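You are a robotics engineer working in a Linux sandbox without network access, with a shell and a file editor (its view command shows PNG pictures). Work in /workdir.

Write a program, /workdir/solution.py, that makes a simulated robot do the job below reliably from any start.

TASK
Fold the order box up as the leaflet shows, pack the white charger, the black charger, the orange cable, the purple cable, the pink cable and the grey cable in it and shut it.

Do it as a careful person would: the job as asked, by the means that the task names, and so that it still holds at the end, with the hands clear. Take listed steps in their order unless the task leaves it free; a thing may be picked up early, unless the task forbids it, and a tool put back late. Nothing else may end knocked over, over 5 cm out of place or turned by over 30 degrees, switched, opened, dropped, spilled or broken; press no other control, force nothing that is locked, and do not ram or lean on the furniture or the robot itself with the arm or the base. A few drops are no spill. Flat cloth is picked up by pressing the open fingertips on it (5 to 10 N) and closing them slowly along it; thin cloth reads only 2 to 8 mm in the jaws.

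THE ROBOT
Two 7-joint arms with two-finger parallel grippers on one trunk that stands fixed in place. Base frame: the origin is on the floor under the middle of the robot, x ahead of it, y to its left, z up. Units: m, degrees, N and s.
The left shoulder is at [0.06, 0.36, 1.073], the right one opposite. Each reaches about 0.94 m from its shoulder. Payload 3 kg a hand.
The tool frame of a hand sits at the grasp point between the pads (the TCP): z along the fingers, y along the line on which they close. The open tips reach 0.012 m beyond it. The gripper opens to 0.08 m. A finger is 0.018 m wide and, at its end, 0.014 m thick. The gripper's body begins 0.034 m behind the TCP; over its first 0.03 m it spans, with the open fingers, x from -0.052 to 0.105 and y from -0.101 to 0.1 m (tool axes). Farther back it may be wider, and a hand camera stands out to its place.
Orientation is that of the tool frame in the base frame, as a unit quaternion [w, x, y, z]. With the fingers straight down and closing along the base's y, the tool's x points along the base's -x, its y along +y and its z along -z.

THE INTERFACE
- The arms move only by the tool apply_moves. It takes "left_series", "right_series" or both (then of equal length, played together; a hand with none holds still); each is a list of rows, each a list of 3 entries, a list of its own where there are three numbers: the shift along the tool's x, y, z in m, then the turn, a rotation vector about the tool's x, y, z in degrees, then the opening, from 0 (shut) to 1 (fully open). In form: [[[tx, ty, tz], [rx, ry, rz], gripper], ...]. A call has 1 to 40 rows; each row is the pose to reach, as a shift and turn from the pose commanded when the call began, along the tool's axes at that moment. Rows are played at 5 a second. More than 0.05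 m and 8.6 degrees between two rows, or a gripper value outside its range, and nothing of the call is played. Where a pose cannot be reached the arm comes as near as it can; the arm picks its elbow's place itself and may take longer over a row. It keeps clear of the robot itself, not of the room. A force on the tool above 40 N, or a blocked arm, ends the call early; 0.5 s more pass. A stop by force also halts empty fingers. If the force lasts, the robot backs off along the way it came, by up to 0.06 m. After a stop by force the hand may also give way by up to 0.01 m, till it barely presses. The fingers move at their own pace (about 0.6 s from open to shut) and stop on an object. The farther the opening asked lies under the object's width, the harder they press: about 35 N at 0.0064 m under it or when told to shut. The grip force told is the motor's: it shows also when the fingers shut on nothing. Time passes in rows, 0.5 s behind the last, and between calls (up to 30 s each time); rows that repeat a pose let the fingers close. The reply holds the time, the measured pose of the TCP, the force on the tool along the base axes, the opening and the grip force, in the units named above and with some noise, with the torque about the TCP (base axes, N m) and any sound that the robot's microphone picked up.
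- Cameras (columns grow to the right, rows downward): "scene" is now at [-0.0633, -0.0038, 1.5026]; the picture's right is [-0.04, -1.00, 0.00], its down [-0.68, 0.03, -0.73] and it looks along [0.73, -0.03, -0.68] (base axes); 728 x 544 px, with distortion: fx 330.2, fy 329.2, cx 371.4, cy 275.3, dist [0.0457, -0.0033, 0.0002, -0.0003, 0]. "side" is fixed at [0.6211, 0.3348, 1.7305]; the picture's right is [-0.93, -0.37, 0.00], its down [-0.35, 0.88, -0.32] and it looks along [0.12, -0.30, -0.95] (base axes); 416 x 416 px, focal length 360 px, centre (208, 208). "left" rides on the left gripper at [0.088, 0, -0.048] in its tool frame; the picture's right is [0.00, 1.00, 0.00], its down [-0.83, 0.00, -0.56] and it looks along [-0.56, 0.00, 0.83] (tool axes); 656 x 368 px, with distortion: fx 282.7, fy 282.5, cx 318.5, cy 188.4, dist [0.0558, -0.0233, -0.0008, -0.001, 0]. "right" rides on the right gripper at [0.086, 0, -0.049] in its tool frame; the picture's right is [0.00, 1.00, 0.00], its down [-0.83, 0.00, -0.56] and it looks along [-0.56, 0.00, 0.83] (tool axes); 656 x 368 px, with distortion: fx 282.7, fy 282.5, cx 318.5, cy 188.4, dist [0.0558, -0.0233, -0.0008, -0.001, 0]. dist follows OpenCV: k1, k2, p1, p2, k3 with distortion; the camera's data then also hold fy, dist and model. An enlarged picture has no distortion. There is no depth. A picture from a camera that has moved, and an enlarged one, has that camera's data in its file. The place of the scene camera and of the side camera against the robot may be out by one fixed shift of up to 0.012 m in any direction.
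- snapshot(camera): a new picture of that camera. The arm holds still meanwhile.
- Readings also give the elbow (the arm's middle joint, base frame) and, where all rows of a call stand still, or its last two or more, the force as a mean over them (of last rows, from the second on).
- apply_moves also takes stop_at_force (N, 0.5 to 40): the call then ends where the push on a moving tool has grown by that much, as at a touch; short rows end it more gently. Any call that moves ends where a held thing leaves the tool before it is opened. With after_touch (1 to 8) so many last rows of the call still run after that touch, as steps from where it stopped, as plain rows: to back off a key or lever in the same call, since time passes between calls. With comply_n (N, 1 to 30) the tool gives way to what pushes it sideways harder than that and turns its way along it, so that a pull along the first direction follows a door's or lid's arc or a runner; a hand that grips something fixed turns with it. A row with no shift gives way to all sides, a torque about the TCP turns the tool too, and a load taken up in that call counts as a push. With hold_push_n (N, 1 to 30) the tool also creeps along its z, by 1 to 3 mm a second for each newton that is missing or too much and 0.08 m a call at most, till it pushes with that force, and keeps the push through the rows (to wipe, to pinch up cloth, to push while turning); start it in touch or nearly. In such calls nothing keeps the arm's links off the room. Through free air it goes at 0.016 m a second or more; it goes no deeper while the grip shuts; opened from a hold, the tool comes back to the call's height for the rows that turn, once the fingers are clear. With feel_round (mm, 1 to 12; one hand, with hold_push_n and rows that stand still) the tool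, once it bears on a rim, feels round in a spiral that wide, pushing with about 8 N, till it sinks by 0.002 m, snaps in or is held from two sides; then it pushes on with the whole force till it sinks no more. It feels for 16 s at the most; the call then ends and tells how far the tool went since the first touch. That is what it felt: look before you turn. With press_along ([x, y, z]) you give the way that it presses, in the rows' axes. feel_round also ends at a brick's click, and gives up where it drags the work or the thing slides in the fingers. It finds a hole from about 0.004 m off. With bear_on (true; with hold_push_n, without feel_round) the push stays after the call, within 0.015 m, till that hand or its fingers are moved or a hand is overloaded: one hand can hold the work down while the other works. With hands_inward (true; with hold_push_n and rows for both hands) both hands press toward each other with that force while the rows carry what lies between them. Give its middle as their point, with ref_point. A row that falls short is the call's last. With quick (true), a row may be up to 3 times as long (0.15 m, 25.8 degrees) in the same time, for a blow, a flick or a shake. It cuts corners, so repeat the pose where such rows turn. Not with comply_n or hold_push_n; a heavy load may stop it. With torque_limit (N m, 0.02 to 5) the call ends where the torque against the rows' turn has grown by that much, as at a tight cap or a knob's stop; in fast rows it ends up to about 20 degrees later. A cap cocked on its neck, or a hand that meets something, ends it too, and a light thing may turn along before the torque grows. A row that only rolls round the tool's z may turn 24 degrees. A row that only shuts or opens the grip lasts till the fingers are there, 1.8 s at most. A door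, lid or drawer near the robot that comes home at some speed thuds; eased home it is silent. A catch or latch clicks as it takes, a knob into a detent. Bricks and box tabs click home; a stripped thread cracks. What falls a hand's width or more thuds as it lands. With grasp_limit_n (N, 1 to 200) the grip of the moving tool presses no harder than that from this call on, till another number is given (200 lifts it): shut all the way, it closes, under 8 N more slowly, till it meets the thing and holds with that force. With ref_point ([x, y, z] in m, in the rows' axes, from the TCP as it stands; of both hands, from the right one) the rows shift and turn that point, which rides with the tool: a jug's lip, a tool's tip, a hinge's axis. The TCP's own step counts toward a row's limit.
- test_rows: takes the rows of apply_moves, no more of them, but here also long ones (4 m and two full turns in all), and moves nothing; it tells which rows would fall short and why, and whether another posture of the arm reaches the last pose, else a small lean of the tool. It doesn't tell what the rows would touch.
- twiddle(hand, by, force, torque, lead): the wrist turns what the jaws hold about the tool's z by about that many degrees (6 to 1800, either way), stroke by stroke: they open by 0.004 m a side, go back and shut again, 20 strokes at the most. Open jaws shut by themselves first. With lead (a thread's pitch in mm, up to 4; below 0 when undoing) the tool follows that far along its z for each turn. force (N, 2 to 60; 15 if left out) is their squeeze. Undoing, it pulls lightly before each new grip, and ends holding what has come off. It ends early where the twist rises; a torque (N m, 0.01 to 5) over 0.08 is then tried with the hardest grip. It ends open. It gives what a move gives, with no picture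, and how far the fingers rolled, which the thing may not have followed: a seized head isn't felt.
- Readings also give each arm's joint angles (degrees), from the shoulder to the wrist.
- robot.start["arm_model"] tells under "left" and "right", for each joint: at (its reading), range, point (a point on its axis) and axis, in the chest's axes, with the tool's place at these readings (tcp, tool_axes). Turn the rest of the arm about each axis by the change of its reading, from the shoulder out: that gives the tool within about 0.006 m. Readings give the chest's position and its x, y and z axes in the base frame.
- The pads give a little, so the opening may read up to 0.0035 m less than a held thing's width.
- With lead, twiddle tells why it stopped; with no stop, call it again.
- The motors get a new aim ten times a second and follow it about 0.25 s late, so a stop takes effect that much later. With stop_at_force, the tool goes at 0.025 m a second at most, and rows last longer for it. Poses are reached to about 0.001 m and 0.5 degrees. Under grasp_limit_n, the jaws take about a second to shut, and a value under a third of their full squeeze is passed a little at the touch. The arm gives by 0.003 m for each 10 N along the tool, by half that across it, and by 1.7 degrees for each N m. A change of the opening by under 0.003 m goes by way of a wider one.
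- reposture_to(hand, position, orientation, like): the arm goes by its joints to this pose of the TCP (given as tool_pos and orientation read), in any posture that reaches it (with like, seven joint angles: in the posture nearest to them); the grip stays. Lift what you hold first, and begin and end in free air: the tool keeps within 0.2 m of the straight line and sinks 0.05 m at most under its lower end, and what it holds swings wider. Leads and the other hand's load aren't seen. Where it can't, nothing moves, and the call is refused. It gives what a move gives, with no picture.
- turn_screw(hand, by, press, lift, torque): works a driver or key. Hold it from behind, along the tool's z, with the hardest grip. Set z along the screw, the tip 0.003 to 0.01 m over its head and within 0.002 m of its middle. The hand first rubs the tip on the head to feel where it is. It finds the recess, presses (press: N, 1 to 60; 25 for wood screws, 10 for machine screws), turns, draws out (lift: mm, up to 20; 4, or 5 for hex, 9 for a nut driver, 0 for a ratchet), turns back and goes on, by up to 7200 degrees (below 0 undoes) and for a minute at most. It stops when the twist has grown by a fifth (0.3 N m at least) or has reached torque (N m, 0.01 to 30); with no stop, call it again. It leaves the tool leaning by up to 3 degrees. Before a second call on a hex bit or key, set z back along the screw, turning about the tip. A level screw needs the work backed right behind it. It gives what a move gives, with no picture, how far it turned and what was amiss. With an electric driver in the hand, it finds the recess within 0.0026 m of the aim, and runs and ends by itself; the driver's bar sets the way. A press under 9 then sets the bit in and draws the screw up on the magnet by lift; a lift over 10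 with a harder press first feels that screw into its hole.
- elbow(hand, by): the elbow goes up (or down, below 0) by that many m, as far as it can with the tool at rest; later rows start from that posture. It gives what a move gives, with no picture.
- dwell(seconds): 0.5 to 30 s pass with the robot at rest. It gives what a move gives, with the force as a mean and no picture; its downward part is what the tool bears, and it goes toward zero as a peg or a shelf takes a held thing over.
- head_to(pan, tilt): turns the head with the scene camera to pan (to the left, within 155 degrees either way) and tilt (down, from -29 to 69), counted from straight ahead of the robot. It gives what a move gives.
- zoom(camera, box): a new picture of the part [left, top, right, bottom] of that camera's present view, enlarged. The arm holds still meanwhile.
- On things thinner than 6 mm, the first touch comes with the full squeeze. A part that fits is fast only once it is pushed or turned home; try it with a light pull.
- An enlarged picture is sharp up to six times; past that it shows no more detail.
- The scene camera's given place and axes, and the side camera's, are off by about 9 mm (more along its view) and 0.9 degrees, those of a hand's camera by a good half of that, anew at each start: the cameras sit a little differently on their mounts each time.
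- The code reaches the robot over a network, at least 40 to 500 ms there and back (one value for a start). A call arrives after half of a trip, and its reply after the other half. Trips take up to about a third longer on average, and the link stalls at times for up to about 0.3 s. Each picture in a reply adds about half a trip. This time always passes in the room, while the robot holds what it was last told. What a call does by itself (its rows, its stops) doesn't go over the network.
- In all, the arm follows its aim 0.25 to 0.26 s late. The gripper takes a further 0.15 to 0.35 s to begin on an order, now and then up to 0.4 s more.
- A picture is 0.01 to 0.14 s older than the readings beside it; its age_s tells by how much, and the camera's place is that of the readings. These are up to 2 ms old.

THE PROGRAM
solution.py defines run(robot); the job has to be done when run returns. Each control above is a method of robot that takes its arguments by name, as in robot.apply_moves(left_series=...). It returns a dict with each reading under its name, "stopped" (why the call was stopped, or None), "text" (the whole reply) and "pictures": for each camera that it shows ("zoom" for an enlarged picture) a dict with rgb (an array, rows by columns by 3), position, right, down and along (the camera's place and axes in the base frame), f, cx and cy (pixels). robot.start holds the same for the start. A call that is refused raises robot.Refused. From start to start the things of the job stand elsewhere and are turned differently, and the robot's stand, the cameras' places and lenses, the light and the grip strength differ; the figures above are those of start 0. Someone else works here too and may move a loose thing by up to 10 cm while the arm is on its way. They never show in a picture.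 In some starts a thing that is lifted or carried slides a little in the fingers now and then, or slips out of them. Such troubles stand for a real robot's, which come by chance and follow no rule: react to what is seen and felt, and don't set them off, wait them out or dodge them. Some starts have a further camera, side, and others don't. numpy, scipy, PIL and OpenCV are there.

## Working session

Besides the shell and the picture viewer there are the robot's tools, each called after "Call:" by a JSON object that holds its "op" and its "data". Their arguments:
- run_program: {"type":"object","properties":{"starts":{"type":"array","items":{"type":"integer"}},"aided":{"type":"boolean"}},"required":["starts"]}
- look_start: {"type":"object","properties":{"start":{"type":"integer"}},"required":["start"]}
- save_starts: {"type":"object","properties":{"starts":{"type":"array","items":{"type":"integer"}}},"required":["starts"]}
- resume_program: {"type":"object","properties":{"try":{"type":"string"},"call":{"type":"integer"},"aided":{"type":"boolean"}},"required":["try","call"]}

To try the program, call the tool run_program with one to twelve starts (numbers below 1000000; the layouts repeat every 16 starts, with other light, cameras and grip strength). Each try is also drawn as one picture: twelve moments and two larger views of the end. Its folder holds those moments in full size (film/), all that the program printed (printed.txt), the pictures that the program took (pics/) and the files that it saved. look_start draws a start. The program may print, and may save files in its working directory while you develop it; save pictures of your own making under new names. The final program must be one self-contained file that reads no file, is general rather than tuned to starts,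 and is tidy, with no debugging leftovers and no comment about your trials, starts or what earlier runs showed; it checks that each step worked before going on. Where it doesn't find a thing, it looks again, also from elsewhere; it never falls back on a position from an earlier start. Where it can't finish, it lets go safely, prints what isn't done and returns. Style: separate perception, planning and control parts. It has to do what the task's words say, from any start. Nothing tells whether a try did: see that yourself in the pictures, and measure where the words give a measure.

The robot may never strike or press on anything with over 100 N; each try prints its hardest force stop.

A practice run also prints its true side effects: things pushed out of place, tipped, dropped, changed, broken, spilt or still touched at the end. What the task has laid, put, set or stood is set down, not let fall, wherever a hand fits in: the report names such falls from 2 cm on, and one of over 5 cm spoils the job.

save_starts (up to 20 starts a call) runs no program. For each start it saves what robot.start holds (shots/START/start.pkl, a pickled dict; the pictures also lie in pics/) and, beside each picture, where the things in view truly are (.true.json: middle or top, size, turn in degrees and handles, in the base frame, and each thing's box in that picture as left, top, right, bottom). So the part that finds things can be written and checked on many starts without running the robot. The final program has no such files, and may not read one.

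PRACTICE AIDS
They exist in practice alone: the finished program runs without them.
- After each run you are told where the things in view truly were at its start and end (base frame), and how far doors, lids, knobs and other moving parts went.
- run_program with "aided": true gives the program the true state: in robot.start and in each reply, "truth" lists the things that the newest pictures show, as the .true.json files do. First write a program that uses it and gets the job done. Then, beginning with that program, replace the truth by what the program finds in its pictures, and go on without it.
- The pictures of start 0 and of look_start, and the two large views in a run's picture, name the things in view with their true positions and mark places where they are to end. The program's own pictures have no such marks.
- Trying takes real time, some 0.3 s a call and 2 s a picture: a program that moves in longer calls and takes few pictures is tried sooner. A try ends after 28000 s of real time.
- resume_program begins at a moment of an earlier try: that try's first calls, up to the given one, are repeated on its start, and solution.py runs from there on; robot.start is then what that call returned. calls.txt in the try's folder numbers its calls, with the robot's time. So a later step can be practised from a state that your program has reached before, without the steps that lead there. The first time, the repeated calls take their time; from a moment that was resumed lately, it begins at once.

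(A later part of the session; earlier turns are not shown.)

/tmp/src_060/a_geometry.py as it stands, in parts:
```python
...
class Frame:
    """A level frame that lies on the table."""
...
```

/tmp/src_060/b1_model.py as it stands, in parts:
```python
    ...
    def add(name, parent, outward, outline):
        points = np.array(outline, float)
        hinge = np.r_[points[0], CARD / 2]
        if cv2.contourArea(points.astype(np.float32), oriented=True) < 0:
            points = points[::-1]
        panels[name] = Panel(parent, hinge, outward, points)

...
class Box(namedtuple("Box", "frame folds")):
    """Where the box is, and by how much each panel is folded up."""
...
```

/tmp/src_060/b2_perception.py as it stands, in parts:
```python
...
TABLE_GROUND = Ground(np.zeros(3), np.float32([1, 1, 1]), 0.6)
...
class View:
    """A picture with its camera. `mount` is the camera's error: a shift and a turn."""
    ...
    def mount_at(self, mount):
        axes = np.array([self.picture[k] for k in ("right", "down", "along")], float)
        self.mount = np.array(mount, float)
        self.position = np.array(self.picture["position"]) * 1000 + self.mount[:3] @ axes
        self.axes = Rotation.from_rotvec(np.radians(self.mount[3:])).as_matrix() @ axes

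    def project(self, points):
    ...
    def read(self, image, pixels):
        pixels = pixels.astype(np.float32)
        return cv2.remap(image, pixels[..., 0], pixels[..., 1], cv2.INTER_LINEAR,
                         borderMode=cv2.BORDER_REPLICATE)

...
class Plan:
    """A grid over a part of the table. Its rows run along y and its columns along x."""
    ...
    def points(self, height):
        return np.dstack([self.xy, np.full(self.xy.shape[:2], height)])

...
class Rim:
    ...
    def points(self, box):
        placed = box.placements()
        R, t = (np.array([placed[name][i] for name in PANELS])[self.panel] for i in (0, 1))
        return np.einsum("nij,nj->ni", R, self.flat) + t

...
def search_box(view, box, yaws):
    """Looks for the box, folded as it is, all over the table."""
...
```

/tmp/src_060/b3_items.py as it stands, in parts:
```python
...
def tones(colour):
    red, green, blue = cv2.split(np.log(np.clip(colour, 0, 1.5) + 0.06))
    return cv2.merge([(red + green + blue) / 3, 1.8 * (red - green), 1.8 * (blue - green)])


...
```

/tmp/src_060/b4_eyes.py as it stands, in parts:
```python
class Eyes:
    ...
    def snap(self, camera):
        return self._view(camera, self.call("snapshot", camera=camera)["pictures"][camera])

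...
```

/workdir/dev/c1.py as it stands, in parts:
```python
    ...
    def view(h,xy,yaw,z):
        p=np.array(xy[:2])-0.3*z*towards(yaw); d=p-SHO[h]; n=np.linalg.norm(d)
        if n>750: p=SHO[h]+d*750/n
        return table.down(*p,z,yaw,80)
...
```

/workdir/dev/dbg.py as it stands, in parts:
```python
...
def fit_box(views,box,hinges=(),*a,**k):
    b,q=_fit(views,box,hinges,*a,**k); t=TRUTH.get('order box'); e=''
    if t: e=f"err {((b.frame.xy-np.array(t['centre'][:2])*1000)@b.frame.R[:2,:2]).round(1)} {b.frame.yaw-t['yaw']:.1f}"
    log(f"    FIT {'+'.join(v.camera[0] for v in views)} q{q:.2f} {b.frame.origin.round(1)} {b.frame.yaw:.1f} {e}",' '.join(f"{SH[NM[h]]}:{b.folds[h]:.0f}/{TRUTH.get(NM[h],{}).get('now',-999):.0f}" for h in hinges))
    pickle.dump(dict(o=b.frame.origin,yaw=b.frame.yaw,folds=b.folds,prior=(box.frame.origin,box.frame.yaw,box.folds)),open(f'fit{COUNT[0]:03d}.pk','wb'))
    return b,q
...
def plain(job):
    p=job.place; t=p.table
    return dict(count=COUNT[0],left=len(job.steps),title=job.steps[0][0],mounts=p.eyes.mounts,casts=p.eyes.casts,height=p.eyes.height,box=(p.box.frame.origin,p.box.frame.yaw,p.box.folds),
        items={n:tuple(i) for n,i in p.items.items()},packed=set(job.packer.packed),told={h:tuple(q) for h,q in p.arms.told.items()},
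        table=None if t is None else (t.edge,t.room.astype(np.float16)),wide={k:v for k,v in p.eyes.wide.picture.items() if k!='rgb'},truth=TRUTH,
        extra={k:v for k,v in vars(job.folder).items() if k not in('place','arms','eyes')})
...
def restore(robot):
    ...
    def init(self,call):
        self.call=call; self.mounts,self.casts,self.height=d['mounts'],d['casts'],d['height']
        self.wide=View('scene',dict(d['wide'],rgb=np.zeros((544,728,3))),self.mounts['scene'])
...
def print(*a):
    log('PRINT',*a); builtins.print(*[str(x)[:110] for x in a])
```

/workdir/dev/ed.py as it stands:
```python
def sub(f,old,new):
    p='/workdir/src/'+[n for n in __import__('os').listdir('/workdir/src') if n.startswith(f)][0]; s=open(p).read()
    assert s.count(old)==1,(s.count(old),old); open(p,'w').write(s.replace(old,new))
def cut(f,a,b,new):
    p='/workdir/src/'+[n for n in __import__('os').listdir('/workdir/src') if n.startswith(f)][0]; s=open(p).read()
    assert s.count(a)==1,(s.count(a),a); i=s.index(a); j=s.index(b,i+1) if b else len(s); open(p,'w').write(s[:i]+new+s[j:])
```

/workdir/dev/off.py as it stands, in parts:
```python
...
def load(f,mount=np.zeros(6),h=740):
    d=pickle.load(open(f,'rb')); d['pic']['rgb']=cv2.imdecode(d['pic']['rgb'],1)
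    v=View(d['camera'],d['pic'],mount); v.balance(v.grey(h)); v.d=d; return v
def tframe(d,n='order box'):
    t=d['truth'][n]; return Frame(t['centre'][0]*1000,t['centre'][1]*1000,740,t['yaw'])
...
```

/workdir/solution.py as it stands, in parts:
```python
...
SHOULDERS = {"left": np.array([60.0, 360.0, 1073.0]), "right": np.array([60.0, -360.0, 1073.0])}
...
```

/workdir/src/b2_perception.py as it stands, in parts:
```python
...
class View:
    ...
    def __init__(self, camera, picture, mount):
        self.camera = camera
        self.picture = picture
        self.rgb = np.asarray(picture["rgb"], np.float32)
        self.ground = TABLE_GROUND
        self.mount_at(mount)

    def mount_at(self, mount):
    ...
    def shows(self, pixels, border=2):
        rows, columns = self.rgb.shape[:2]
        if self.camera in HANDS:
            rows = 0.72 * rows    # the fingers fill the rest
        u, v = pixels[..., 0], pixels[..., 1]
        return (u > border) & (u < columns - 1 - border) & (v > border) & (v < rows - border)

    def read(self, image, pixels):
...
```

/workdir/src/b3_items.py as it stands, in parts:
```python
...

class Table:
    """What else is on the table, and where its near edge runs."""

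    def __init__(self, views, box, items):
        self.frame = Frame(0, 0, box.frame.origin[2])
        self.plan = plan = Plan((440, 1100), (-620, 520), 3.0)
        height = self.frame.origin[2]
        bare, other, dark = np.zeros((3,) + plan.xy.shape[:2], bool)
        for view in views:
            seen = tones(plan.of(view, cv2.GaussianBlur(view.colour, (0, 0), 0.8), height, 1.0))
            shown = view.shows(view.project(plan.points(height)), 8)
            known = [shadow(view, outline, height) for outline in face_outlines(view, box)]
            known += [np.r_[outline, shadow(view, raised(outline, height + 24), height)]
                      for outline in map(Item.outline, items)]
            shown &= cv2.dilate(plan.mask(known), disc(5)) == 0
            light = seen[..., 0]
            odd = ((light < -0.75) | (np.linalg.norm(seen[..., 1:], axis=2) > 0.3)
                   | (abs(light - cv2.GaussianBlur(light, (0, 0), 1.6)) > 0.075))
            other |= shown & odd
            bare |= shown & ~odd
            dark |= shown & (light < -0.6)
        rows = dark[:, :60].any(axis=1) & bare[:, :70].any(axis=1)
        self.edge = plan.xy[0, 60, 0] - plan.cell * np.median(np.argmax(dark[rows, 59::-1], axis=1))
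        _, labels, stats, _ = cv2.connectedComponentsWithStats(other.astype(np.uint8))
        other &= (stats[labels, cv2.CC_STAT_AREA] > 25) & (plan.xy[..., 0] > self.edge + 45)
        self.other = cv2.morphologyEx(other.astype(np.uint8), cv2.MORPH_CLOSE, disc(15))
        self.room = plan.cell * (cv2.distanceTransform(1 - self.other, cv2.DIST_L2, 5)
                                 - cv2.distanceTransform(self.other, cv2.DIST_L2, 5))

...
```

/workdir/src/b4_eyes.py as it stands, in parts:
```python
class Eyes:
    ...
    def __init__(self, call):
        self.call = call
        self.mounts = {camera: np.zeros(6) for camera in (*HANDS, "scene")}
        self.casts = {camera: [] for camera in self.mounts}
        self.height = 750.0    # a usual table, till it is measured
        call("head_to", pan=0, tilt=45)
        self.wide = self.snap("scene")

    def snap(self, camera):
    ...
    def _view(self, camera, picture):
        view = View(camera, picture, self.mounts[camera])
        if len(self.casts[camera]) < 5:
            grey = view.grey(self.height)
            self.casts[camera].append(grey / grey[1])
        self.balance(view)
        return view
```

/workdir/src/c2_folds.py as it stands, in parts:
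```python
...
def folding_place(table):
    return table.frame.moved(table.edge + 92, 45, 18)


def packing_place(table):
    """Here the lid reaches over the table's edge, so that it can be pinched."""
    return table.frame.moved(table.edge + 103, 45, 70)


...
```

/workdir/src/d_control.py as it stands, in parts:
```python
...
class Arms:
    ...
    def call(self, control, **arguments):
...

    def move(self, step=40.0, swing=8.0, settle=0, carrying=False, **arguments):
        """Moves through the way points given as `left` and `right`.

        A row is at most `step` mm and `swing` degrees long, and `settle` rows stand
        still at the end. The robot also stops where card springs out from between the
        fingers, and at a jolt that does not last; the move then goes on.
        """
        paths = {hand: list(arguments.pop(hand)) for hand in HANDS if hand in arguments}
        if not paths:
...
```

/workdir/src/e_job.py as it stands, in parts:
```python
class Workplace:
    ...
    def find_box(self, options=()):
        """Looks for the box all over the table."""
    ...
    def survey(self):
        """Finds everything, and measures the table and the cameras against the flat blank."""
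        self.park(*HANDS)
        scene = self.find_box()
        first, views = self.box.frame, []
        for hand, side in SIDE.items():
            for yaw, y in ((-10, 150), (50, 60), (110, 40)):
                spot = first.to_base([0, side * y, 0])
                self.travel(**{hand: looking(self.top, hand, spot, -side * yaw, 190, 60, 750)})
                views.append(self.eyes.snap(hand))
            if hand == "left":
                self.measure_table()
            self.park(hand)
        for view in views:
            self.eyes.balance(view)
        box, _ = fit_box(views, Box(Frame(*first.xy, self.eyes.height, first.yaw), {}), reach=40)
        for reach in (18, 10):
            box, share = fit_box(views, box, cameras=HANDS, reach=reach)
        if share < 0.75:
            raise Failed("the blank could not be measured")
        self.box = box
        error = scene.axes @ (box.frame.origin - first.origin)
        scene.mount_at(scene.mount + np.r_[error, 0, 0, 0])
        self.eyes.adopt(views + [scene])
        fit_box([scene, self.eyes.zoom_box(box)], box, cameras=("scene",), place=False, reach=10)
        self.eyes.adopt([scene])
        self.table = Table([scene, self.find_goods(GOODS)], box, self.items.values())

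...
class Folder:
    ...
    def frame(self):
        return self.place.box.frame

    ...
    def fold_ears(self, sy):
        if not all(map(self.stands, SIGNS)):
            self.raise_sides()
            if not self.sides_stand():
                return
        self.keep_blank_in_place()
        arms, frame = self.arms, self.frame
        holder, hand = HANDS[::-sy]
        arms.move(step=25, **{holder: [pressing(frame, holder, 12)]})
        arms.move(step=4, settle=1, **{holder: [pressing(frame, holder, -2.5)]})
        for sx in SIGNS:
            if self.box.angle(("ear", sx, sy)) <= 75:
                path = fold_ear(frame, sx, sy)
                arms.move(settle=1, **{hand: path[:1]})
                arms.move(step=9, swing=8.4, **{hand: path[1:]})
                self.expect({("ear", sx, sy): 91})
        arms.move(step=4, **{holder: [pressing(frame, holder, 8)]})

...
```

```bash
cd /workdir && cat > /tmp/e.py <<'E'
exec(open('/workdir/dev/ed.py').read())
sub('b2','''        self.ground = TABLE_GROUND
''','''        self.ground = TABLE_GROUND
        self.blind = (0.0, 0.0)    # the rows between these are not to be used
''')
sub('b2','''        return (u > border) & (u < columns - 1 - border) & (v > border) & (v < rows - border)
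''','''        return ((u > border) & (u < columns - 1 - border) & (v > border) & (v < rows - border)
                & ((v < self.blind[0]) | (v > self.blind[1])))
''')
sub('b3','''class Table:''','''def table_edge(view, height):
    """How far ahead the table begins."""
    plan = Plan((440, 621), (-400, 400), 2.0)
    light = tones(view.read(view.colour, view.project(plan.points(height))))[..., 0]
    return plan.xy[0, -1, 0] + 2 - plan.cell * np.median(np.argmax(light[:, ::-1] < -0.6, axis=1))


class Table:''')
sub('b3','bare, other, dark = np.zeros((3,) + plan.xy.shape[:2], bool)','other = np.zeros(plan.xy.shape[:2], bool)')
cut('b3','            bare |= shown & ~odd','        _, labels, stats','''        self.edge = table_edge(views[0], height)
''')
sub('b4','''        call("head_to", pan=0, tilt=45)
        self.wide = self.snap("scene")
''','''        self.wide = self.table_side = None

    def look_round(self):
        """Aims the head, and notes where the table's side shows: it has the colour of card."""
        self.call("head_to", pan=0, tilt=45)
        self.mounts["scene"] = np.zeros(6)
        self.wide = self.snap("scene")
        edge = table_edge(self.wide, self.height)
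        self.table_side = [(edge + 8, 100, self.height), (edge, 100, self.height - 42)]
''')
sub('b4','''        view = View(camera, picture, self.mounts[camera])
''','''        view = View(camera, picture, np.zeros(6))
        if camera == "scene" and self.table_side:
            view.blind = view.project(self.table_side)[:, 1]
        view.mount_at(self.mounts[camera])
''')
sub('e_','''        scene = self.find_box()
''','''        self.eyes.look_round()
        scene = self.find_box()
''')
E
python3 /tmp/e.py; cat > dev/t17.py <<'E'
exec(open('/workdir/dev/off.py').read())
seen=set()
for run in sorted(glob.glob('/workdir/runs/*'))[::-1]:
    s=int(run.split('start')[-1].split('_')[0]); fs=sorted(glob.glob(run+'/v0[0-2]?_scene.pkl'))
    if s in seen or len(fs)<3 or 'v004' not in fs[1] or s%2!=int(sys.argv[1]): continue
    seen.add(s); out=f'{s:4d}'
    for blind in (0,1):
        w,a,b=[load(f) for f in fs[:3]]; T=tframe(b.d); e=table_edge(w,750)
        if blind:
            for v in (a,b): v.blind=v.project([(e+8,100,750),(e,100,708)])[:,1]
        box,q=fit_box([a],search_box(a,Box(Frame(700,100,750),{}),np.arange(-72,73,4)),height=True,reach=16)
        m=np.r_[a.axes@(T.origin-box.frame.origin),0,0,0]; a.mount_at(m); b.mount_at(m)
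        _,q2=fit_box([a,b],Box(T,{}),cameras=('scene',),place=False,reach=10)
        out+=f' | {q:.2f} {q2:.2f} {a.mount.round(0).astype(int)[:3]} {table_edge(a,740):.0f}'
    print(out)
E
python3 dev/t17.py 0 > /tmp/o0 & python3 dev/t17.py 1; wait; cat /tmp/o0
```

```text
  97 | 0.68 0.71 [  6 -46  19] 546 | 0.93 1.00 [-6 -3  8] 534
 103 | 1.00 1.00 [-3  5  5] 583 | 1.00 1.00 [-3  5  5] 583
  35 | 0.64 0.92 [-6  6 10] 538 | 0.78 1.00 [-6  6 10] 538
  31 | 0.82 0.84 [ -6  -1 -10] 534 | 0.96 0.97 [ -6  -2 -10] 534
  29 | 0.78 0.95 [-2 -3 11] 536 | 0.84 0.99 [-2 -4 11] 536
  27 | 0.96 0.97 [-11   4   3] 536 | 1.00 1.00 [-11   3   3] 536
  25 | 0.93 0.94 [-13   2 -10] 549 | 0.98 1.00 [-13   2 -10] 549
  23 | 1.00 1.00 [-13  -9   6] 584 | 1.00 1.00 [-12 -10   6] 585
  21 | 0.71 0.98 [-7  5 18] 554 | 0.70 0.99 [-7  5 18] 554
  19 | 0.91 0.92 [ -2 -15  -3] 538 | 1.00 1.00 [ -2 -15  -4] 538
  17 | 0.66 0.76 [-9  6 -7] 534 | 0.82 1.00 [-9  6 -7] 534
   9 | 0.93 0.94 [-5  8 20] 538 | 0.99 1.00 [-5  8 20] 538
   1 | 0.71 0.75 [-6 -4  1] 534 | 0.95 0.99 [-6 -4  1] 534
  15 | 0.65 0.82 [-4 10  5] 534 | 0.77 0.99 [-4  9  5] 534
  13 | 0.72 0.95 [-15  -6   8] 536 | 0.71 0.99 [-15  -5   8] 536
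  11 | 0.96 0.97 [-8  0 -3] 536 | 1.00 1.00 [-8  0 -3] 536
   7 | 0.97 1.00 [-11  -2  -4] 538 | 0.99 1.00 [-12  -2  -4] 538
   5 | 0.94 0.96 [-14  -7  15] 536 | 0.98 0.99 [-14  -7  15] 536
   3 | 0.75 0.90 [-3 -5 -1] 538 | 0.89 0.99 [-2 -5 -1] 538
  30 | 0.92 0.93 [-2 -1 21] 536 | 0.99 0.99 [-1 -1 21] 536
  28 | 0.97 1.00 [ 5 -8 22] 538 | 0.97 1.00 [ 5 -8 22] 538
  26 | 0.88 0.94 [-14 -11  -3] 536 | 0.99 1.00 [-14 -11  -3] 536
  24 | 1.00 1.00 [-3  5 21] 538 | 1.00 1.00 [-3  5 21] 538
  22 | 0.71 0.95 [-7 -6 12] 538 | 0.74 0.99 [-7 -5 12] 538
  20 | 0.80 1.00 [ 7 -8 17] 540 | 0.80 1.00 [ 7 -8 17] 540
  16 | 0.74 0.90 [11  7 -2] 538 | 0.89 0.99 [11  7 -2] 538
   2 | 1.00 1.00 [-4 -3  2] 536 | 1.00 1.00 [-4 -3  2] 536
  14 | 0.61 0.89 [  9  -2 -11] 536 | 0.49 0.96 [ 11  -2 -10] 536
  10 | 0.87 0.95 [-11  -2   2] 544 | 0.92 0.98 [-11  -2   2] 544
   6 | 0.96 0.96 [  2   7 -14] 538 | 0.99 0.99 [  2   7 -14] 538
   0 | 0.89 0.91 [ 3 13 -6] 546 | 0.98 1.00 [ 2 10 -6] 546
   8 | 0.97 0.99 [-7 -2 14] 534 | 0.97 0.99 [-7 -2 14] 534
  12 | 0.95 0.99 [ 0 -2  9] 536 | 0.95 0.99 [ 0 -2  9] 536
   4 | 0.82 0.99 [18 -3  2] 540 | 0.83 1.00 [18 -3  2] 540
```

```bash
cd /workdir && cat > /tmp/e.py <<'E'
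exec(open('/workdir/dev/ed.py').read())
cut('b3','def table_edge(','class Table:','''def table_edge(view, height):
    """How far ahead the table begins, judged where no card lies near its edge."""
    plan = Plan((420, 680), (-520, 400), 2.0)
    pixels = view.project(plan.points(height))[:, ::-1]
    light = tones(view.read(cv2.GaussianBlur(view.colour, (0, 0), 0.8), pixels))[..., 0]
    rows = np.argsort(view.read(view.card, pixels)[:, :30].mean(1) - light[:, :40].min(1))[:80]
    return plan.xy[0, -1, 0] - plan.cell * (np.median(np.argmax(light[rows] < -0.6, axis=1)) - 1)


''')
E
python3 /tmp/e.py; sed -i "s/for blind in (0,1)/for blind in (1,)/; s/out+=f' | .*/out+=f':{q2:.2f},{table_edge(a,740):.0f},{(e-table_edge(load(fs[1]),750)):.0f}'/; s/print(out)/print(out,end='')/" dev/t17.py; python3 dev/t17.py 0 > /tmp/o0 & python3 dev/t17.py 1; wait; cat /tmp/o0; echo; for d in runs/059_*; do python3 -c "
import pickle,glob
f=sorted(glob.glob('$d/st*.pk'))[-1]; print(pickle.load(open(f,'rb'))['table'][0],end=' ')"; done
```

```text
  97:1.00,532,-1 103:1.00,532,-2  35:1.00,538,0  31:0.84,530,-2  29:0.96,536,-2  27:1.00,534,0  25:1.00,532,-2  23:1.00,534,0  21:0.98,532,2  19:1.00,538,0  17:0.91,532,-2   9:1.00,532,0   1:0.95,530,-2  15:0.99,532,0  13:0.99,536,0  11:1.00,532,2   7:1.00,534,0   5:0.98,534,0   3:0.99,540,0  30:0.99,534,-2  28:1.00,532,0  26:0.94,534,-2  24:1.00,534,0  22:0.99,538,-2  20:1.00,540,0  16:0.99,538,0   2:1.00,534,-4  14:0.96,536,-1  10:0.98,534,-2   6:0.98,538,-2   0:1.00,536,0   8:0.99,532,-2  12:0.99,532,2   4:1.00,540,0
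539.0 536.0 542.0 536.0 536.0 536.0 536.0 539.0 
```

```bash
cd /workdir && cat > /tmp/e.py <<'E'
exec(open('/workdir/dev/ed.py').read())
sub('b3','''    return plan.xy[0, -1, 0] - plan.cell * (np.median(np.argmax(light[rows] < -0.6, axis=1)) - 1)
''','''    dark = light[rows] < np.median(light[rows, :40]) - 0.3
    return plan.xy[0, -1, 0] - plan.cell * np.median(np.argmax(dark, axis=1))
''')
E
python3 /tmp/e.py; python3 dev/t17.py 0 > /tmp/o0 & python3 dev/t17.py 1; wait; cat /tmp/o0
```

```text
  97:1.00,532,0 103:1.00,532,0  35:1.00,538,0  31:0.88,530,0  29:0.97,536,0  27:1.00,534,6  25:1.00,532,2  23:1.00,532,0  21:0.98,532,4  19:0.99,538,2  17:0.99,532,0   9:1.00,532,0   1:0.99,532,2  15:0.99,532,0  13:0.99,536,2  11:1.00,532,2   7:1.00,534,2   5:0.98,534,0   3:0.99,540,0  30:0.99,534,0  28:1.00,532,0  26:0.94,534,0  24:1.00,534,0  22:0.99,538,0  20:1.00,540,0  16:0.99,538,2   2:1.00,534,-1  14:0.96,536,1  10:1.00,534,0   6:0.98,538,0   0:1.00,536,0   8:0.99,532,0  12:0.99,534,2   4:1.00,540,0
```

```bash
cd /workdir && cat > /tmp/e.py <<'E'
exec(open('/workdir/dev/ed.py').read())
sub('b4','(edge + 8, 100, self.height)','(edge + 16, 100, self.height)')
sub('c2','table.edge + 92','table.edge + 95')
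sub('c2','table.edge + 103','table.edge + 106')
E
python3 /tmp/e.py; sed -i 's/e+8,/e+16,/' dev/t17.py; python3 dev/t17.py 0 > /tmp/o0 & python3 dev/t17.py 1; wait; cat /tmp/o0; echo; python3 - <<'E'
import pickle,glob
for run in sorted(glob.glob('/workdir/runs/059_*')):
    for f in sorted(glob.glob(run+'/v*scene.pkl')):
        d=pickle.load(open(f,'rb'))
        if d['where'][0].startswith('hold_tray'): r=d['reply']; print(run[-2:],r['right_joint angles'],r['right_elbow'],r['right_tool_pos'])
E
```

```text
  97:1.00,532,0 103:1.00,532,0  35:1.00,538,0  31:0.97,530,0  29:0.99,536,0  27:1.00,534,6  25:0.99,532,2  23:1.00,532,0  21:0.99,532,4  19:0.99,538,2  17:1.00,532,0   9:1.00,532,0   1:1.00,532,2  15:0.99,532,0  13:0.99,536,2  11:1.00,532,2   7:1.00,534,2   5:0.99,534,0   3:1.00,540,0  30:0.99,534,0  28:1.00,532,0  26:1.00,534,0  24:1.00,534,0  22:0.99,538,0  20:1.00,540,0  16:1.00,538,2   2:1.00,534,-1  14:0.97,536,1  10:1.00,534,0   6:0.99,538,0   0:1.00,536,0   8:0.99,532,0  12:0.99,534,2   4:1.00,540,0
25 [-6.4, 61.3, 38.6, 87.9, -39.0, 34.5, -25.9] [0.3727, -0.3419, 1.1699] [0.7052, -0.0241, 0.7738]
26 [-8.5, 62.2, 41.2, 88.5, -42.5, 35.3, -23.7] [0.3726, -0.3528, 1.1653] [0.7025, -0.0253, 0.7748]
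27 [-13.1, 67.8, 48.7, 85.8, -52.6, 40.1, -20.3] [0.3792, -0.3695, 1.143] [0.7088, -0.0247, 0.7752]
28 [-14.2, 67.3, 49.0, 87.7, -53.2, 39.6, -19.3] [0.3787, -0.3764, 1.1474] [0.7026, -0.0281, 0.7744]
29 [5.2, 54.4, 24.0, 90.4, -16.4, 29.0, -38.3] [0.3542, -0.3008, 1.1985] [0.7031, -0.0248, 0.7742]
30 [-5.6, 60.0, 37.3, 89.1, -36.9, 33.2, -26.3] [0.3739, -0.3387, 1.1764] [0.7025, -0.0242, 0.7752]
31 [-14.7, 68.5, 50.6, 87.1, -55.3, 40.8, -18.5] [0.378, -0.3776, 1.1384] [0.7019, -0.024, 0.7744]
35 [-14.7, 69.2, 50.9, 86.5, -56.8, 41.1, -17.6] [0.379, -0.3768, 1.1393] [0.7049, -0.0241, 0.7732]
```

```bash
cd /workdir && cat > /tmp/e.py <<'E'
exec(open('/workdir/dev/ed.py').read())
sub('d_','''    def move(self, step''','''    def lower_elbow(self, hand, level):
        by = level / 1000 - self.reply[hand + "_elbow"][2]
        if by < -0.01:
            self.call("elbow", hand=hand, by=float(by))

    def move(self, step''')
sub('e_','''        arms, frame = self.arms, self.frame
        back, lid, flap = map(''','''        arms, frame = self.arms, self.frame
        arms.lower_elbow("right", SHOULDERS["right"][2] + 75)    # the lid must pass the forearm
        back, lid, flap = map(''')
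E
python3 /tmp/e.py; python3 - <<'E'
p='/workdir/dev/dbg.py'; s=open(p).read()
s=s.replace("wide={k:v for k,v in p.eyes.wide.picture.items() if k!='rgb'},","side=p.eyes.table_side,wide=p.eyes.wide and {k:v for k,v in p.eyes.wide.picture.items() if k!='rgb'},")
s=s.replace("self.call=call; self.mounts","self.call=call; self.table_side=d.get('side'); self.mounts")
open(p,'w').write(s)
E
dev/mk
```

```text
(no output)
```

Call:
{"op": "run_program", "data": {"starts": [97,105,106,107,108,109,110,111], "aided": true}}

```text
start 97: the program ran to its end; ended at 791 s after 337 calls; force stops 0; side effects: none; picture: runs/065_start97/film.png
truly, at the start (base frame, m): order box middle [0.669, 0.149, 0.741], turned 2.0 degrees; white charger middle [0.869, 0.11, 0.752], turned 164.0 degrees; order box inside top [0.669, 0.15, 0.743], turned 2.0 degrees; black charger middle [0.734, -0.145, 0.752], turned -77.0 degrees; orange cable middle [0.653, -0.133, 0.749], turned -156.0 degrees; purple cable middle [0.727, -0.284, 0.749], turned -46.0 degrees; pink cable middle [0.868, -0.15, 0.749], turned 40.0 degrees; grey cable middle [0.833, -0.068, 0.749], turned -165.0 degrees; order box left back ear middle [0.548, 0.255, 0.741], turned to 0.0 degrees (shut 90.0, open 0.0); order box left side middle [0.553, 0.144, 0.741], turned to 0.0 degrees (shut 90.0, open 0.0); order box back wall middle [0.665, 0.26, 0.741], turned to -0.0 degrees (shut 90.0, open 0.0); order box left lid wing middle [0.554, 0.365, 0.741], turned to 0.0 degrees (shut 90.0, open 0.0); order box left front ear middle [0.558, 0.031, 0.741], turned to -0.0 degrees (shut 90.0, open 0.0); order box lid middle [0.66, 0.367, 0.741], turned to 0.0 degrees (shut 90.0, open 0.0); order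 box front wall middle [0.674, 0.037, 0.741], turned to -0.0 degrees (shut 90.0, open 0.0); order box wall top middle [0.675, 0.008, 0.741], turned to -0.0 degrees (shut 90.0, open 0.0)
truly, at the end (base frame, m): order box middle [0.677, 0.032, 0.741], turned 69.0 degrees; white charger middle [0.728, 0.076, 0.755], turned 160.0 degrees; order box inside top [0.675, 0.033, 0.743], turned 69.0 degrees; black charger middle [0.658, 0.102, 0.755], turned -19.0 degrees; orange cable middle [0.688, -0.04, 0.752], turned 154.0 degrees; purple cable middle [0.614, -0.01, 0.752], turned -19.0 degrees; pink cable middle [0.709, 0.016, 0.752], turned -20.0 degrees; grey cable middle [0.636, 0.044, 0.752], turned 159.0 degrees
truly, parts that move: order box left back ear turns from 90 (shut) to 0 (open) degrees: 0 at the start, -1.8 to 136.9 on the way, 90.2 at the end; order box left side turns from 90 (shut) to 0 (open) degrees: 0 at the start, -0.2 to 89.3 on the way, 89.3 at the end; order box back wall turns from 90 (shut) to 0 (open) degrees: -0 at the start, -0.9 to 90.5 on the way, 90.4 at the end; order box left lid wing turns from 90 (shut) to 0 (open) degrees: 0 at the start, -0.4 to 103.6 on the way, 87.8 at the end; order box left front ear turns from 90 (shut) to 0 (open) degrees: -0 at the start, -1.8 to 132.8 on the way, 89.6 at the end; order box lid turns from 90 (shut) to 0 (open) degrees: 0 at the start, 0 to 91.2 on the way, 91.2 at the end; order box front wall turns from 90 (shut) to 0 (open) degrees: -0 at the start, -0 to 90 on the way, 89.5 at the end; order box wall top turns from 90 (shut) to 0 (open) degrees: -0 at the start, -0.2 to 80.3 on the way, 78 at the end
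Not done yet: raise the sides.
Trouble while trying to pack the black charger: the black charger is not in the fingers.
The box is folded, packed and shut.

start 105: the program ran to its end; ended at 734 s after 314 calls; force stops 0; side effects: none; picture: runs/065_start105/film.png
truly, at the start (base frame, m): order box middle [0.695, 0.227, 0.741], turned -22.0 degrees; white charger middle [0.816, -0.101, 0.752], turned -56.0 degrees; order box inside top [0.696, 0.228, 0.743], turned -22.0 degrees; black charger middle [0.613, -0.188, 0.752], turned 154.0 degrees; orange cable middle [0.852, 0.0, 0.749], turned 84.0 degrees; purple cable middle [0.648, -0.05, 0.749], turned 171.0 degrees; pink cable middle [0.841, -0.229, 0.749], turned 25.0 degrees; grey cable middle [0.561, 0.004, 0.749], turned 110.0 degrees; order box left front ear middle [0.545, 0.165, 0.741], turned to -0.0 degrees (shut 90.0, open 0.0); order box left side middle [0.587, 0.27, 0.741], turned to 0.0 degrees (shut 90.0, open 0.0); order box left back ear middle [0.628, 0.373, 0.741], turned to 0.0 degrees (shut 90.0, open 0.0); order box front wall middle [0.654, 0.123, 0.741], turned to -0.0 degrees (shut 90.0, open 0.0); order box wall top middle [0.643, 0.096, 0.741], turned to -0.0 degrees (shut 90.0, open 0.0); order box inner wall middle [0.633, 0.07, 0.741], turned to -0.0 degrees (shut 90.0, open 0.0); order box back wall middle [0.736, 0.331, 0.741], turned to -0.0 degrees (shut 90.0, open 0.0); order box left lid wing middle [0.678, 0.472, 0.741], turned to 0.0 degrees (shut 90.0, open 0.0)
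truly, at the end (base frame, m): order box middle [0.68, 0.033, 0.741], turned 70.0 degrees; white charger middle [0.734, 0.075, 0.755], turned -19.0 degrees; order box inside top [0.679, 0.033, 0.743], turned 70.0 degrees; black charger middle [0.659, 0.102, 0.755], turned 159.0 degrees; orange cable middle [0.694, -0.036, 0.752], turned -20.0 degrees; purple cable middle [0.62, -0.01, 0.752], turned 160.0 degrees; pink cable middle [0.714, 0.019, 0.752], turned -20.0 degrees; grey cable middle [0.642, 0.042, 0.752], turned -20.0 degrees
truly, parts that move: order box left front ear turns from 90 (shut) to 0 (open) degrees: -0 at the start, -4.5 to 132.3 on the way, 89.6 at the end; order box left side turns from 90 (shut) to 0 (open) degrees: 0 at the start, -0.1 to 89.4 on the way, 89.4 at the end; order box left back ear turns from 90 (shut) to 0 (open) degrees: 0 at the start, -4.4 to 130.9 on the way, 89.8 at the end; order box front wall turns from 90 (shut) to 0 (open) degrees: -0 at the start, -0 to 90.2 on the way, 89.6 at the end; order box wall top turns from 90 (shut) to 0 (open) degrees: -0 at the start, -0.2 to 80 on the way, 76.9 at the end; order box inner wall turns from 90 (shut) to 0 (open) degrees: -0 at the start, -0 to 110.4 on the way, 102 at the end; order box back wall turns from 90 (shut) to 0 (open) degrees: -0 at the start, -0.8 to 90.5 on the way, 90.3 at the end; order box left lid wing turns from 90 (shut) to 0 (open) degrees: 0 at the start, -0.1 to 102.1 on the way, 87.9 at the end
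The box is folded, packed and shut.

start 106: the program ran to its end; ended at 695 s after 289 calls; force stops 0; side effects: none; picture: runs/065_start106/film.png
truly, at the start (base frame, m): order box middle [0.681, -0.045, 0.741], turned 0.0 degrees; white charger middle [0.688, -0.299, 0.752], turned 118.0 degrees; order box inside top [0.681, -0.043, 0.743], turned 0.0 degrees; black charger middle [0.863, -0.127, 0.752], turned -135.0 degrees; orange cable middle [0.602, -0.295, 0.749], turned -178.0 degrees; purple cable middle [0.838, -0.322, 0.749], turned 174.0 degrees; pink cable middle [0.866, -0.239, 0.749], turned -148.0 degrees; grey cable middle [0.668, -0.451, 0.749], turned 83.0 degrees; order box left back ear middle [0.564, 0.066, 0.741], turned to 0.0 degrees (shut 90.0, open 0.0); order box left lid wing middle [0.573, 0.176, 0.741], turned to 0.0 degrees (shut 90.0, open 0.0); order box left side middle [0.564, -0.045, 0.741], turned to 0.0 degrees (shut 90.0, open 0.0); order box back wall middle [0.68, 0.067, 0.741], turned to -0.0 degrees (shut 90.0, open 0.0); order box lid middle [0.68, 0.173, 0.741], turned to 0.0 degrees (shut 90.0, open 0.0); order box left front ear middle [0.565, -0.158, 0.741], turned to -0.0 degrees (shut 90.0, open 0.0); order box lid flap middle [0.679, 0.275, 0.741], turned to 0.0 degrees (shut 90.0, open 0.0); order box inner wall middle [0.682, -0.213, 0.741], turned to -0.0 degrees (shut 90.0, open 0.0)
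truly, at the end (base frame, m): order box middle [0.684, 0.03, 0.741], turned 70.0 degrees; white charger middle [0.737, 0.074, 0.755], turned 160.0 degrees; order box inside top [0.683, 0.031, 0.743], turned 70.0 degrees; black charger middle [0.663, 0.1, 0.755], turned 161.0 degrees; orange cable middle [0.7, -0.038, 0.752], turned 160.0 degrees; purple cable middle [0.625, -0.012, 0.752], turned 160.0 degrees; pink cable middle [0.719, 0.017, 0.752], turned 161.0 degrees; grey cable middle [0.647, 0.041, 0.752], turned 160.0 degrees
truly, parts that move: order box left back ear turns from 90 (shut) to 0 (open) degrees: 0 at the start, -4.3 to 132.5 on the way, 89.9 at the end; order box left lid wing turns from 90 (shut) to 0 (open) degrees: 0 at the start, 0 to 100.3 on the way, 87.9 at the end; order box left side turns from 90 (shut) to 0 (open) degrees: 0 at the start, -0.1 to 89.4 on the way, 89.4 at the end; order box back wall turns from 90 (shut) to 0 (open) degrees: -0 at the start, -0.8 to 90.5 on the way, 90.4 at the end; order box lid turns from 90 (shut) to 0 (open) degrees: 0 at the start, 0 to 91.9 on the way, 91.9 at the end; order box left front ear turns from 90 (shut) to 0 (open) degrees: -0 at the start, -4.4 to 131.8 on the way, 89.6 at the end; order box lid flap turns from 90 (shut) to 0 (open) degrees: 0 at the start, -0.2 to 109.2 on the way, 96.3 at the end; order box inner wall turns from 90 (shut) to 0 (open) degrees: -0 at the start, -0 to 111.2 on the way, 101.5 at the end
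Trouble while trying to pack the pink cable: stopped in row 18 (right hand): the held thing left the tool; the
The box is folded, packed and shut.

start 107: the program ran to its end; ended at 783 s after 314 calls; force stops 0; side effects: none; picture: runs/065_start107/film.png
truly, at the start (base frame, m): order box middle [0.707, 0.194, 0.741], turned 10.0 degrees; white charger middle [0.827, -0.046, 0.752], turned -102.0 degrees; order box inside top [0.707, 0.195, 0.743], turned 10.0 degrees; black charger middle [0.751, -0.24, 0.752], turned -174.0 degrees; orange cable middle [0.655, -0.274, 0.749], turned -1.0 degrees; purple cable middle [0.663, -0.134, 0.749], turned 25.0 degrees; pink cable middle [0.739, -0.051, 0.749], turned -28.0 degrees; grey cable middle [0.807, -0.14, 0.749], turned 133.0 degrees; order box left side middle [0.592, 0.173, 0.741], turned to 0.0 degrees (shut 90.0, open 0.0); order box left back ear middle [0.572, 0.282, 0.741], turned to 0.0 degrees (shut 90.0, open 0.0); order box left front ear middle [0.613, 0.062, 0.741], turned to -0.0 degrees (shut 90.0, open 0.0); order box back wall middle [0.687, 0.304, 0.741], turned to -0.0 degrees (shut 90.0, open 0.0); order box left lid wing middle [0.562, 0.393, 0.741], turned to 0.0 degrees (shut 90.0, open 0.0); order box front wall middle [0.727, 0.084, 0.741], turned to -0.0 degrees (shut 90.0, open 0.0); order box lid middle [0.668, 0.408, 0.741], turned to 0.0 degrees (shut 90.0, open 0.0); order box wall top middle [0.732, 0.056, 0.741], turned to -0.0 degrees (shut 90.0, open 0.0)
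truly, at the end (base frame, m): order box middle [0.68, 0.032, 0.741], turned 70.0 degrees; white charger middle [0.733, 0.075, 0.755], turned 162.0 degrees; order box inside top [0.678, 0.033, 0.743], turned 70.0 degrees; black charger middle [0.661, 0.1, 0.755], turned 159.0 degrees; orange cable middle [0.694, -0.039, 0.752], turned -23.0 degrees; purple cable middle [0.62, -0.011, 0.752], turned -22.0 degrees; pink cable middle [0.713, 0.016, 0.752], turned -20.0 degrees; grey cable middle [0.64, 0.042, 0.752], turned 160.0 degrees
truly, parts that move: order box left side turns from 90 (shut) to 0 (open) degrees: 0 at the start, -0.1 to 89.5 on the way, 89.5 at the end; order box left back ear turns from 90 (shut) to 0 (open) degrees: 0 at the start, -1.7 to 134.3 on the way, 90.6 at the end; order box left front ear turns from 90 (shut) to 0 (open) degrees: -0 at the start, -1.7 to 131 on the way, 89.6 at the end; order box back wall turns from 90 (shut) to 0 (open) degrees: -0 at the start, -0.7 to 90.5 on the way, 90.2 at the end; order box left lid wing turns from 90 (shut) to 0 (open) degrees: 0 at the start, -0.3 to 99 on the way, 87.9 at the end; order box front wall turns from 90 (shut) to 0 (open) degrees: -0 at the start, -0.1 to 90.3 on the way, 89.6 at the end; order box lid turns from 90 (shut) to 0 (open) degrees: 0 at the start, 0 to 92.1 on the way, 92.1 at the end; order box wall top turns from 90 (shut) to 0 (open) degrees: -0 at the start, -0.2 to 80.4 on the way, 77.3 at the end
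Trouble while trying to make room: the black charger is not in the fingers.
The box is folded, packed and shut.

start 108: the program ran to its end; ended at 895 s after 331 calls; force stops 0; side effects: none; picture: runs/065_start108/film.png
truly, at the start (base frame, m): order box middle [0.716, 0.138, 0.741], turned -11.0 degrees; white charger middle [0.743, -0.122, 0.752], turned 16.0 degrees; order box inside top [0.716, 0.139, 0.743], turned -11.0 degrees; black charger middle [0.644, -0.263, 0.752], turned 28.0 degrees; orange cable middle [0.723, -0.342, 0.749], turned -127.0 degrees; purple cable middle [0.923, -0.193, 0.749], turned -92.0 degrees; pink cable middle [0.848, -0.086, 0.749], turned -160.0 degrees; grey cable middle [0.65, -0.171, 0.749], turned -129.0 degrees; order box left side middle [0.601, 0.159, 0.741], turned to 0.0 degrees (shut 90.0, open 0.0); order box left front ear middle [0.58, 0.048, 0.741], turned to -0.0 degrees (shut 90.0, open 0.0); order box front wall middle [0.695, 0.028, 0.741], turned to -0.0 degrees (shut 90.0, open 0.0); order box wall top middle [0.69, 0.0, 0.741], turned to -0.0 degrees (shut 90.0, open 0.0); order box left back ear middle [0.621, 0.268, 0.741], turned to 0.0 degrees (shut 90.0, open 0.0); order box back wall middle [0.736, 0.247, 0.741], turned to -0.0 degrees (shut 90.0, open 0.0); order box inner wall middle [0.685, -0.028, 0.741], turned to -0.0 degrees (shut 90.0, open 0.0); order box right side middle [0.83, 0.116, 0.741], turned to 0.0 degrees (shut 90.0, open 0.0)
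truly, at the end (base frame, m): order box middle [0.684, 0.036, 0.741], turned 71.0 degrees; white charger middle [0.737, 0.082, 0.755], turned -18.0 degrees; order box inside top [0.682, 0.036, 0.743], turned 71.0 degrees; black charger middle [0.664, 0.106, 0.755], turned -19.0 degrees; orange cable middle [0.699, -0.032, 0.752], turned 163.0 degrees; purple cable middle [0.625, -0.007, 0.752], turned 162.0 degrees; pink cable middle [0.716, 0.024, 0.752], turned 162.0 degrees; grey cable middle [0.644, 0.048, 0.752], turned 161.0 degrees
truly, parts that move: order box left side turns from 90 (shut) to 0 (open) degrees: 0 at the start, -0.1 to 89.4 on the way, 89.4 at the end; order box left front ear turns from 90 (shut) to 0 (open) degrees: -0 at the start, -3.1 to 132.8 on the way, 89.6 at the end; order box front wall turns from 90 (shut) to 0 (open) degrees: -0 at the start, -0 to 90.6 on the way, 89.6 at the end; order box wall top turns from 90 (shut) to 0 (open) degrees: -0 at the start, -0.2 to 80.6 on the way, 77.4 at the end; order box left back ear turns from 90 (shut) to 0 (open) degrees: 0 at the start, -3.1 to 132.6 on the way, 89.8 at the end; order box back wall turns from 90 (shut) to 0 (open) degrees: -0 at the start, -0.4 to 90.5 on the way, 90.3 at the end; order box inner wall turns from 90 (shut) to 0 (open) degrees: -0 at the start, -0 to 109.3 on the way, 101.6 at the end; order box right side turns from 90 (shut) to 0 (open) degrees: 0 at the start, 0 to 89.4 on the way, 89.4 at the end
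Trouble while trying to make room: the white charger is not in the fingers.
Trouble while trying to pack the orange cable: stopped in row 20 (right hand): the held thing left the tool; t
The box is folded, packed and shut.

start 109: the program ran to its end; ended at 729 s after 303 calls; force stops 0; side effects: none; picture: runs/065_start109/film.png
truly, at the start (base frame, m): order box middle [0.679, 0.165, 0.741], turned 25.0 degrees; white charger middle [0.825, -0.024, 0.752], turned 155.0 degrees; order box inside top [0.678, 0.167, 0.743], turned 25.0 degrees; black charger middle [0.883, -0.102, 0.752], turned -139.0 degrees; orange cable middle [0.657, -0.086, 0.749], turned 162.0 degrees; purple cable middle [0.673, -0.197, 0.749], turned -159.0 degrees; pink cable middle [0.586, -0.206, 0.749], turned 110.0 degrees; grey cable middle [0.796, -0.274, 0.749], turned -61.0 degrees; order box left back ear middle [0.526, 0.217, 0.741], turned to 0.0 degrees (shut 90.0, open 0.0); order box left side middle [0.573, 0.116, 0.741], turned to 0.0 degrees (shut 90.0, open 0.0); order box back wall middle [0.631, 0.267, 0.741], turned to -0.0 degrees (shut 90.0, open 0.0); order box left lid wing middle [0.489, 0.321, 0.741], turned to 0.0 degrees (shut 90.0, open 0.0); order box left front ear middle [0.621, 0.014, 0.741], turned to -0.0 degrees (shut 90.0, open 0.0); order box lid middle [0.586, 0.363, 0.741], turned to -0.0 degrees (shut 90.0, open 0.0); order box front wall middle [0.726, 0.064, 0.741], turned to -0.0 degrees (shut 90.0, open 0.0); order box right back ear middle [0.737, 0.315, 0.741], turned to 0.0 degrees (shut 90.0, open 0.0)
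truly, at the end (base frame, m): order box middle [0.677, 0.037, 0.741], turned 70.0 degrees; white charger middle [0.729, 0.079, 0.755], turned 160.0 degrees; order box inside top [0.675, 0.037, 0.743], turned 70.0 degrees; black charger middle [0.659, 0.107, 0.755], turned 161.0 degrees; orange cable middle [0.69, -0.032, 0.752], turned -22.0 degrees; purple cable middle [0.618, -0.006, 0.752], turned 159.0 degrees; pink cable middle [0.71, 0.021, 0.752], turned 159.0 degrees; grey cable middle [0.637, 0.048, 0.752], turned -20.0 degrees
truly, parts that move: order box left back ear turns from 90 (shut) to 0 (open) degrees: 0 at the start, -0.8 to 134.8 on the way, 89.9 at the end; order box left side turns from 90 (shut) to 0 (open) degrees: 0 at the start, -0.2 to 89.4 on the way, 89.4 at the end; order box back wall turns from 90 (shut) to 0 (open) degrees: -0 at the start, -0.4 to 90.5 on the way, 90.4 at the end; order box left lid wing turns from 90 (shut) to 0 (open) degrees: 0 at the start, -0.2 to 97.1 on the way, 87.9 at the end; order box left front ear turns from 90 (shut) to 0 (open) degrees: -0 at the start, -0.8 to 131.6 on the way, 89.6 at the end; order box lid turns from 90 (shut) to 0 (open) degrees: -0 at the start, -0 to 91.9 on the way, 91.9 at the end; order box front wall turns from 90 (shut) to 0 (open) degrees: -0 at the start, -0 to 90.1 on the way, 89.5 at the end; order box right back ear turns from 90 (shut) to 0 (open) degrees: 0 at the start, -5.7 to 128.6 on the way, 89.9 at the end
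The box is folded, packed and shut.

start 110: the program ran to its end; ended at 873 s after 319 calls; force stops 0; side effects: none; picture: runs/065_start110/film.png
truly, at the start (base frame, m): order box middle [0.689, 0.154, 0.741], turned 26.0 degrees; white charger middle [0.901, -0.146, 0.752], turned -48.0 degrees; order box inside top [0.688, 0.156, 0.743], turned 26.0 degrees; black charger middle [0.646, -0.146, 0.752], turned -139.0 degrees; orange cable middle [0.798, -0.096, 0.749], turned -156.0 degrees; purple cable middle [0.71, -0.232, 0.749], turned -53.0 degrees; pink cable middle [0.835, -0.251, 0.749], turned -173.0 degrees; grey cable middle [0.875, -0.031, 0.749], turned -66.0 degrees; order box back wall middle [0.64, 0.255, 0.741], turned to -0.0 degrees (shut 90.0, open 0.0); order box lid middle [0.593, 0.351, 0.741], turned to -0.0 degrees (shut 90.0, open 0.0); order box right back ear middle [0.745, 0.306, 0.741], turned to 0.0 degrees (shut 90.0, open 0.0); order box left back ear middle [0.536, 0.203, 0.741], turned to 0.0 degrees (shut 90.0, open 0.0); order box right lid wing middle [0.688, 0.4, 0.741], turned to 0.0 degrees (shut 90.0, open 0.0); order box left lid wing middle [0.496, 0.307, 0.741], turned to 0.0 degrees (shut 90.0, open 0.0); order box right side middle [0.794, 0.206, 0.741], turned to 0.0 degrees (shut 90.0, open 0.0); order box left side middle [0.584, 0.103, 0.741], turned to 0.0 degrees (shut 90.0, open 0.0)
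truly, at the end (base frame, m): order box middle [0.676, 0.036, 0.741], turned 70.0 degrees; white charger middle [0.728, 0.078, 0.755], turned -20.0 degrees; order box inside top [0.675, 0.037, 0.743], turned 70.0 degrees; black charger middle [0.656, 0.105, 0.755], turned 162.0 degrees; orange cable middle [0.688, -0.034, 0.752], turned 161.0 degrees; purple cable middle [0.615, -0.007, 0.752], turned -22.0 degrees; pink cable middle [0.71, 0.019, 0.752], turned 160.0 degrees; grey cable middle [0.635, 0.046, 0.752], turned 162.0 degrees
truly, parts that move: order box back wall turns from 90 (shut) to 0 (open) degrees: -0 at the start, -0.7 to 90.5 on the way, 90.3 at the end; order box lid turns from 90 (shut) to 0 (open) degrees: -0 at the start, -0 to 91 on the way, 91 at the end; order box right back ear turns from 90 (shut) to 0 (open) degrees: 0 at the start, -5 to 130.4 on the way, 90.2 at the end; order box left back ear turns from 90 (shut) to 0 (open) degrees: 0 at the start, -0.9 to 133.7 on the way, 89.8 at the end; order box right lid wing turns from 90 (shut) to 0 (open) degrees: 0 at the start, -1.4 to 95.5 on the way, 87.8 at the end; order box left lid wing turns from 90 (shut) to 0 (open) degrees: 0 at the start, -0.8 to 105.3 on the way, 87.8 at the end; order box right side turns from 90 (shut) to 0 (open) degrees: 0 at the start, 0 to 89.3 on the way, 89.3 at the end; order box left side turns from 90 (shut) to 0 (open) degrees: 0 at the start, -0.2 to 89.3 on the way, 89.3 at the end
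Trouble while trying to pack the grey cable: stopped in row 23 (right hand): the held thing left the tool; the
The box is folded, packed and shut.

start 111: the program ran to its end; ended at 843 s after 313 calls; force stops 0; side effects: none; picture: runs/065_start111/film.png
truly, at the start (base frame, m): order box middle [0.673, 0.236, 0.741], turned -3.0 degrees; white charger middle [0.658, -0.037, 0.752], turned -133.0 degrees; order box inside top [0.673, 0.238, 0.743], turned -3.0 degrees; black charger middle [0.706, -0.199, 0.752], turned 160.0 degrees; orange cable middle [0.619, -0.123, 0.749], turned 150.0 degrees; purple cable middle [0.578, -0.016, 0.749], turned 82.0 degrees; pink cable middle [0.86, -0.05, 0.749], turned -108.0 degrees; grey cable middle [0.736, -0.054, 0.749], turned -68.0 degrees; order box left side middle [0.556, 0.241, 0.741], turned to 0.0 degrees (shut 90.0, open 0.0); order box left front ear middle [0.551, 0.129, 0.741], turned to -0.0 degrees (shut 90.0, open 0.0); order box left back ear middle [0.562, 0.353, 0.741], turned to 0.0 degrees (shut 90.0, open 0.0); order box front wall middle [0.668, 0.124, 0.741], turned to -0.0 degrees (shut 90.0, open 0.0); order box wall top middle [0.667, 0.096, 0.741], turned to -0.0 degrees (shut 90.0, open 0.0); order box back wall middle [0.678, 0.348, 0.741], turned to -0.0 degrees (shut 90.0, open 0.0); order box inner wall middle [0.665, 0.068, 0.741], turned to -0.0 degrees (shut 90.0, open 0.0); order box left lid wing middle [0.577, 0.462, 0.741], turned to 0.0 degrees (shut 90.0, open 0.0)
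truly, at the end (base frame, m): order box middle [0.68, 0.032, 0.741], turned 70.0 degrees; white charger middle [0.733, 0.076, 0.755], turned 158.0 degrees; order box inside top [0.679, 0.033, 0.743], turned 70.0 degrees; black charger middle [0.661, 0.101, 0.755], turned 160.0 degrees; orange cable middle [0.695, -0.037, 0.752], turned 160.0 degrees; purple cable middle [0.622, -0.011, 0.752], turned -20.0 degrees; pink cable middle [0.716, 0.016, 0.752], turned 159.0 degrees; grey cable middle [0.643, 0.041, 0.752], turned 160.0 degrees
truly, parts that move: order box left side turns from 90 (shut) to 0 (open) degrees: 0 at the start, -0.2 to 89.4 on the way, 89.4 at the end; order box left front ear turns from 90 (shut) to 0 (open) degrees: -0 at the start, -1.5 to 131.8 on the way, 89.6 at the end; order box left back ear turns from 90 (shut) to 0 (open) degrees: 0 at the start, -1.5 to 134 on the way, 89.8 at the end; order box front wall turns from 90 (shut) to 0 (open) degrees: -0 at the start, -0.1 to 90.7 on the way, 89.6 at the end; order box wall top turns from 90 (shut) to 0 (open) degrees: -0 at the start, -0.1 to 80.2 on the way, 77.3 at the end; order box back wall turns from 90 (shut) to 0 (open) degrees: -0 at the start, -0.9 to 90.5 on the way, 90.1 at the end; order box inner wall turns from 90 (shut) to 0 (open) degrees: -0 at the start, -0 to 112.4 on the way, 101.7 at the end; order box left lid wing turns from 90 (shut) to 0 (open) degrees: 0 at the start, 0 to 99.9 on the way, 87.9 at the end
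The box is folded, packed and shut.
```

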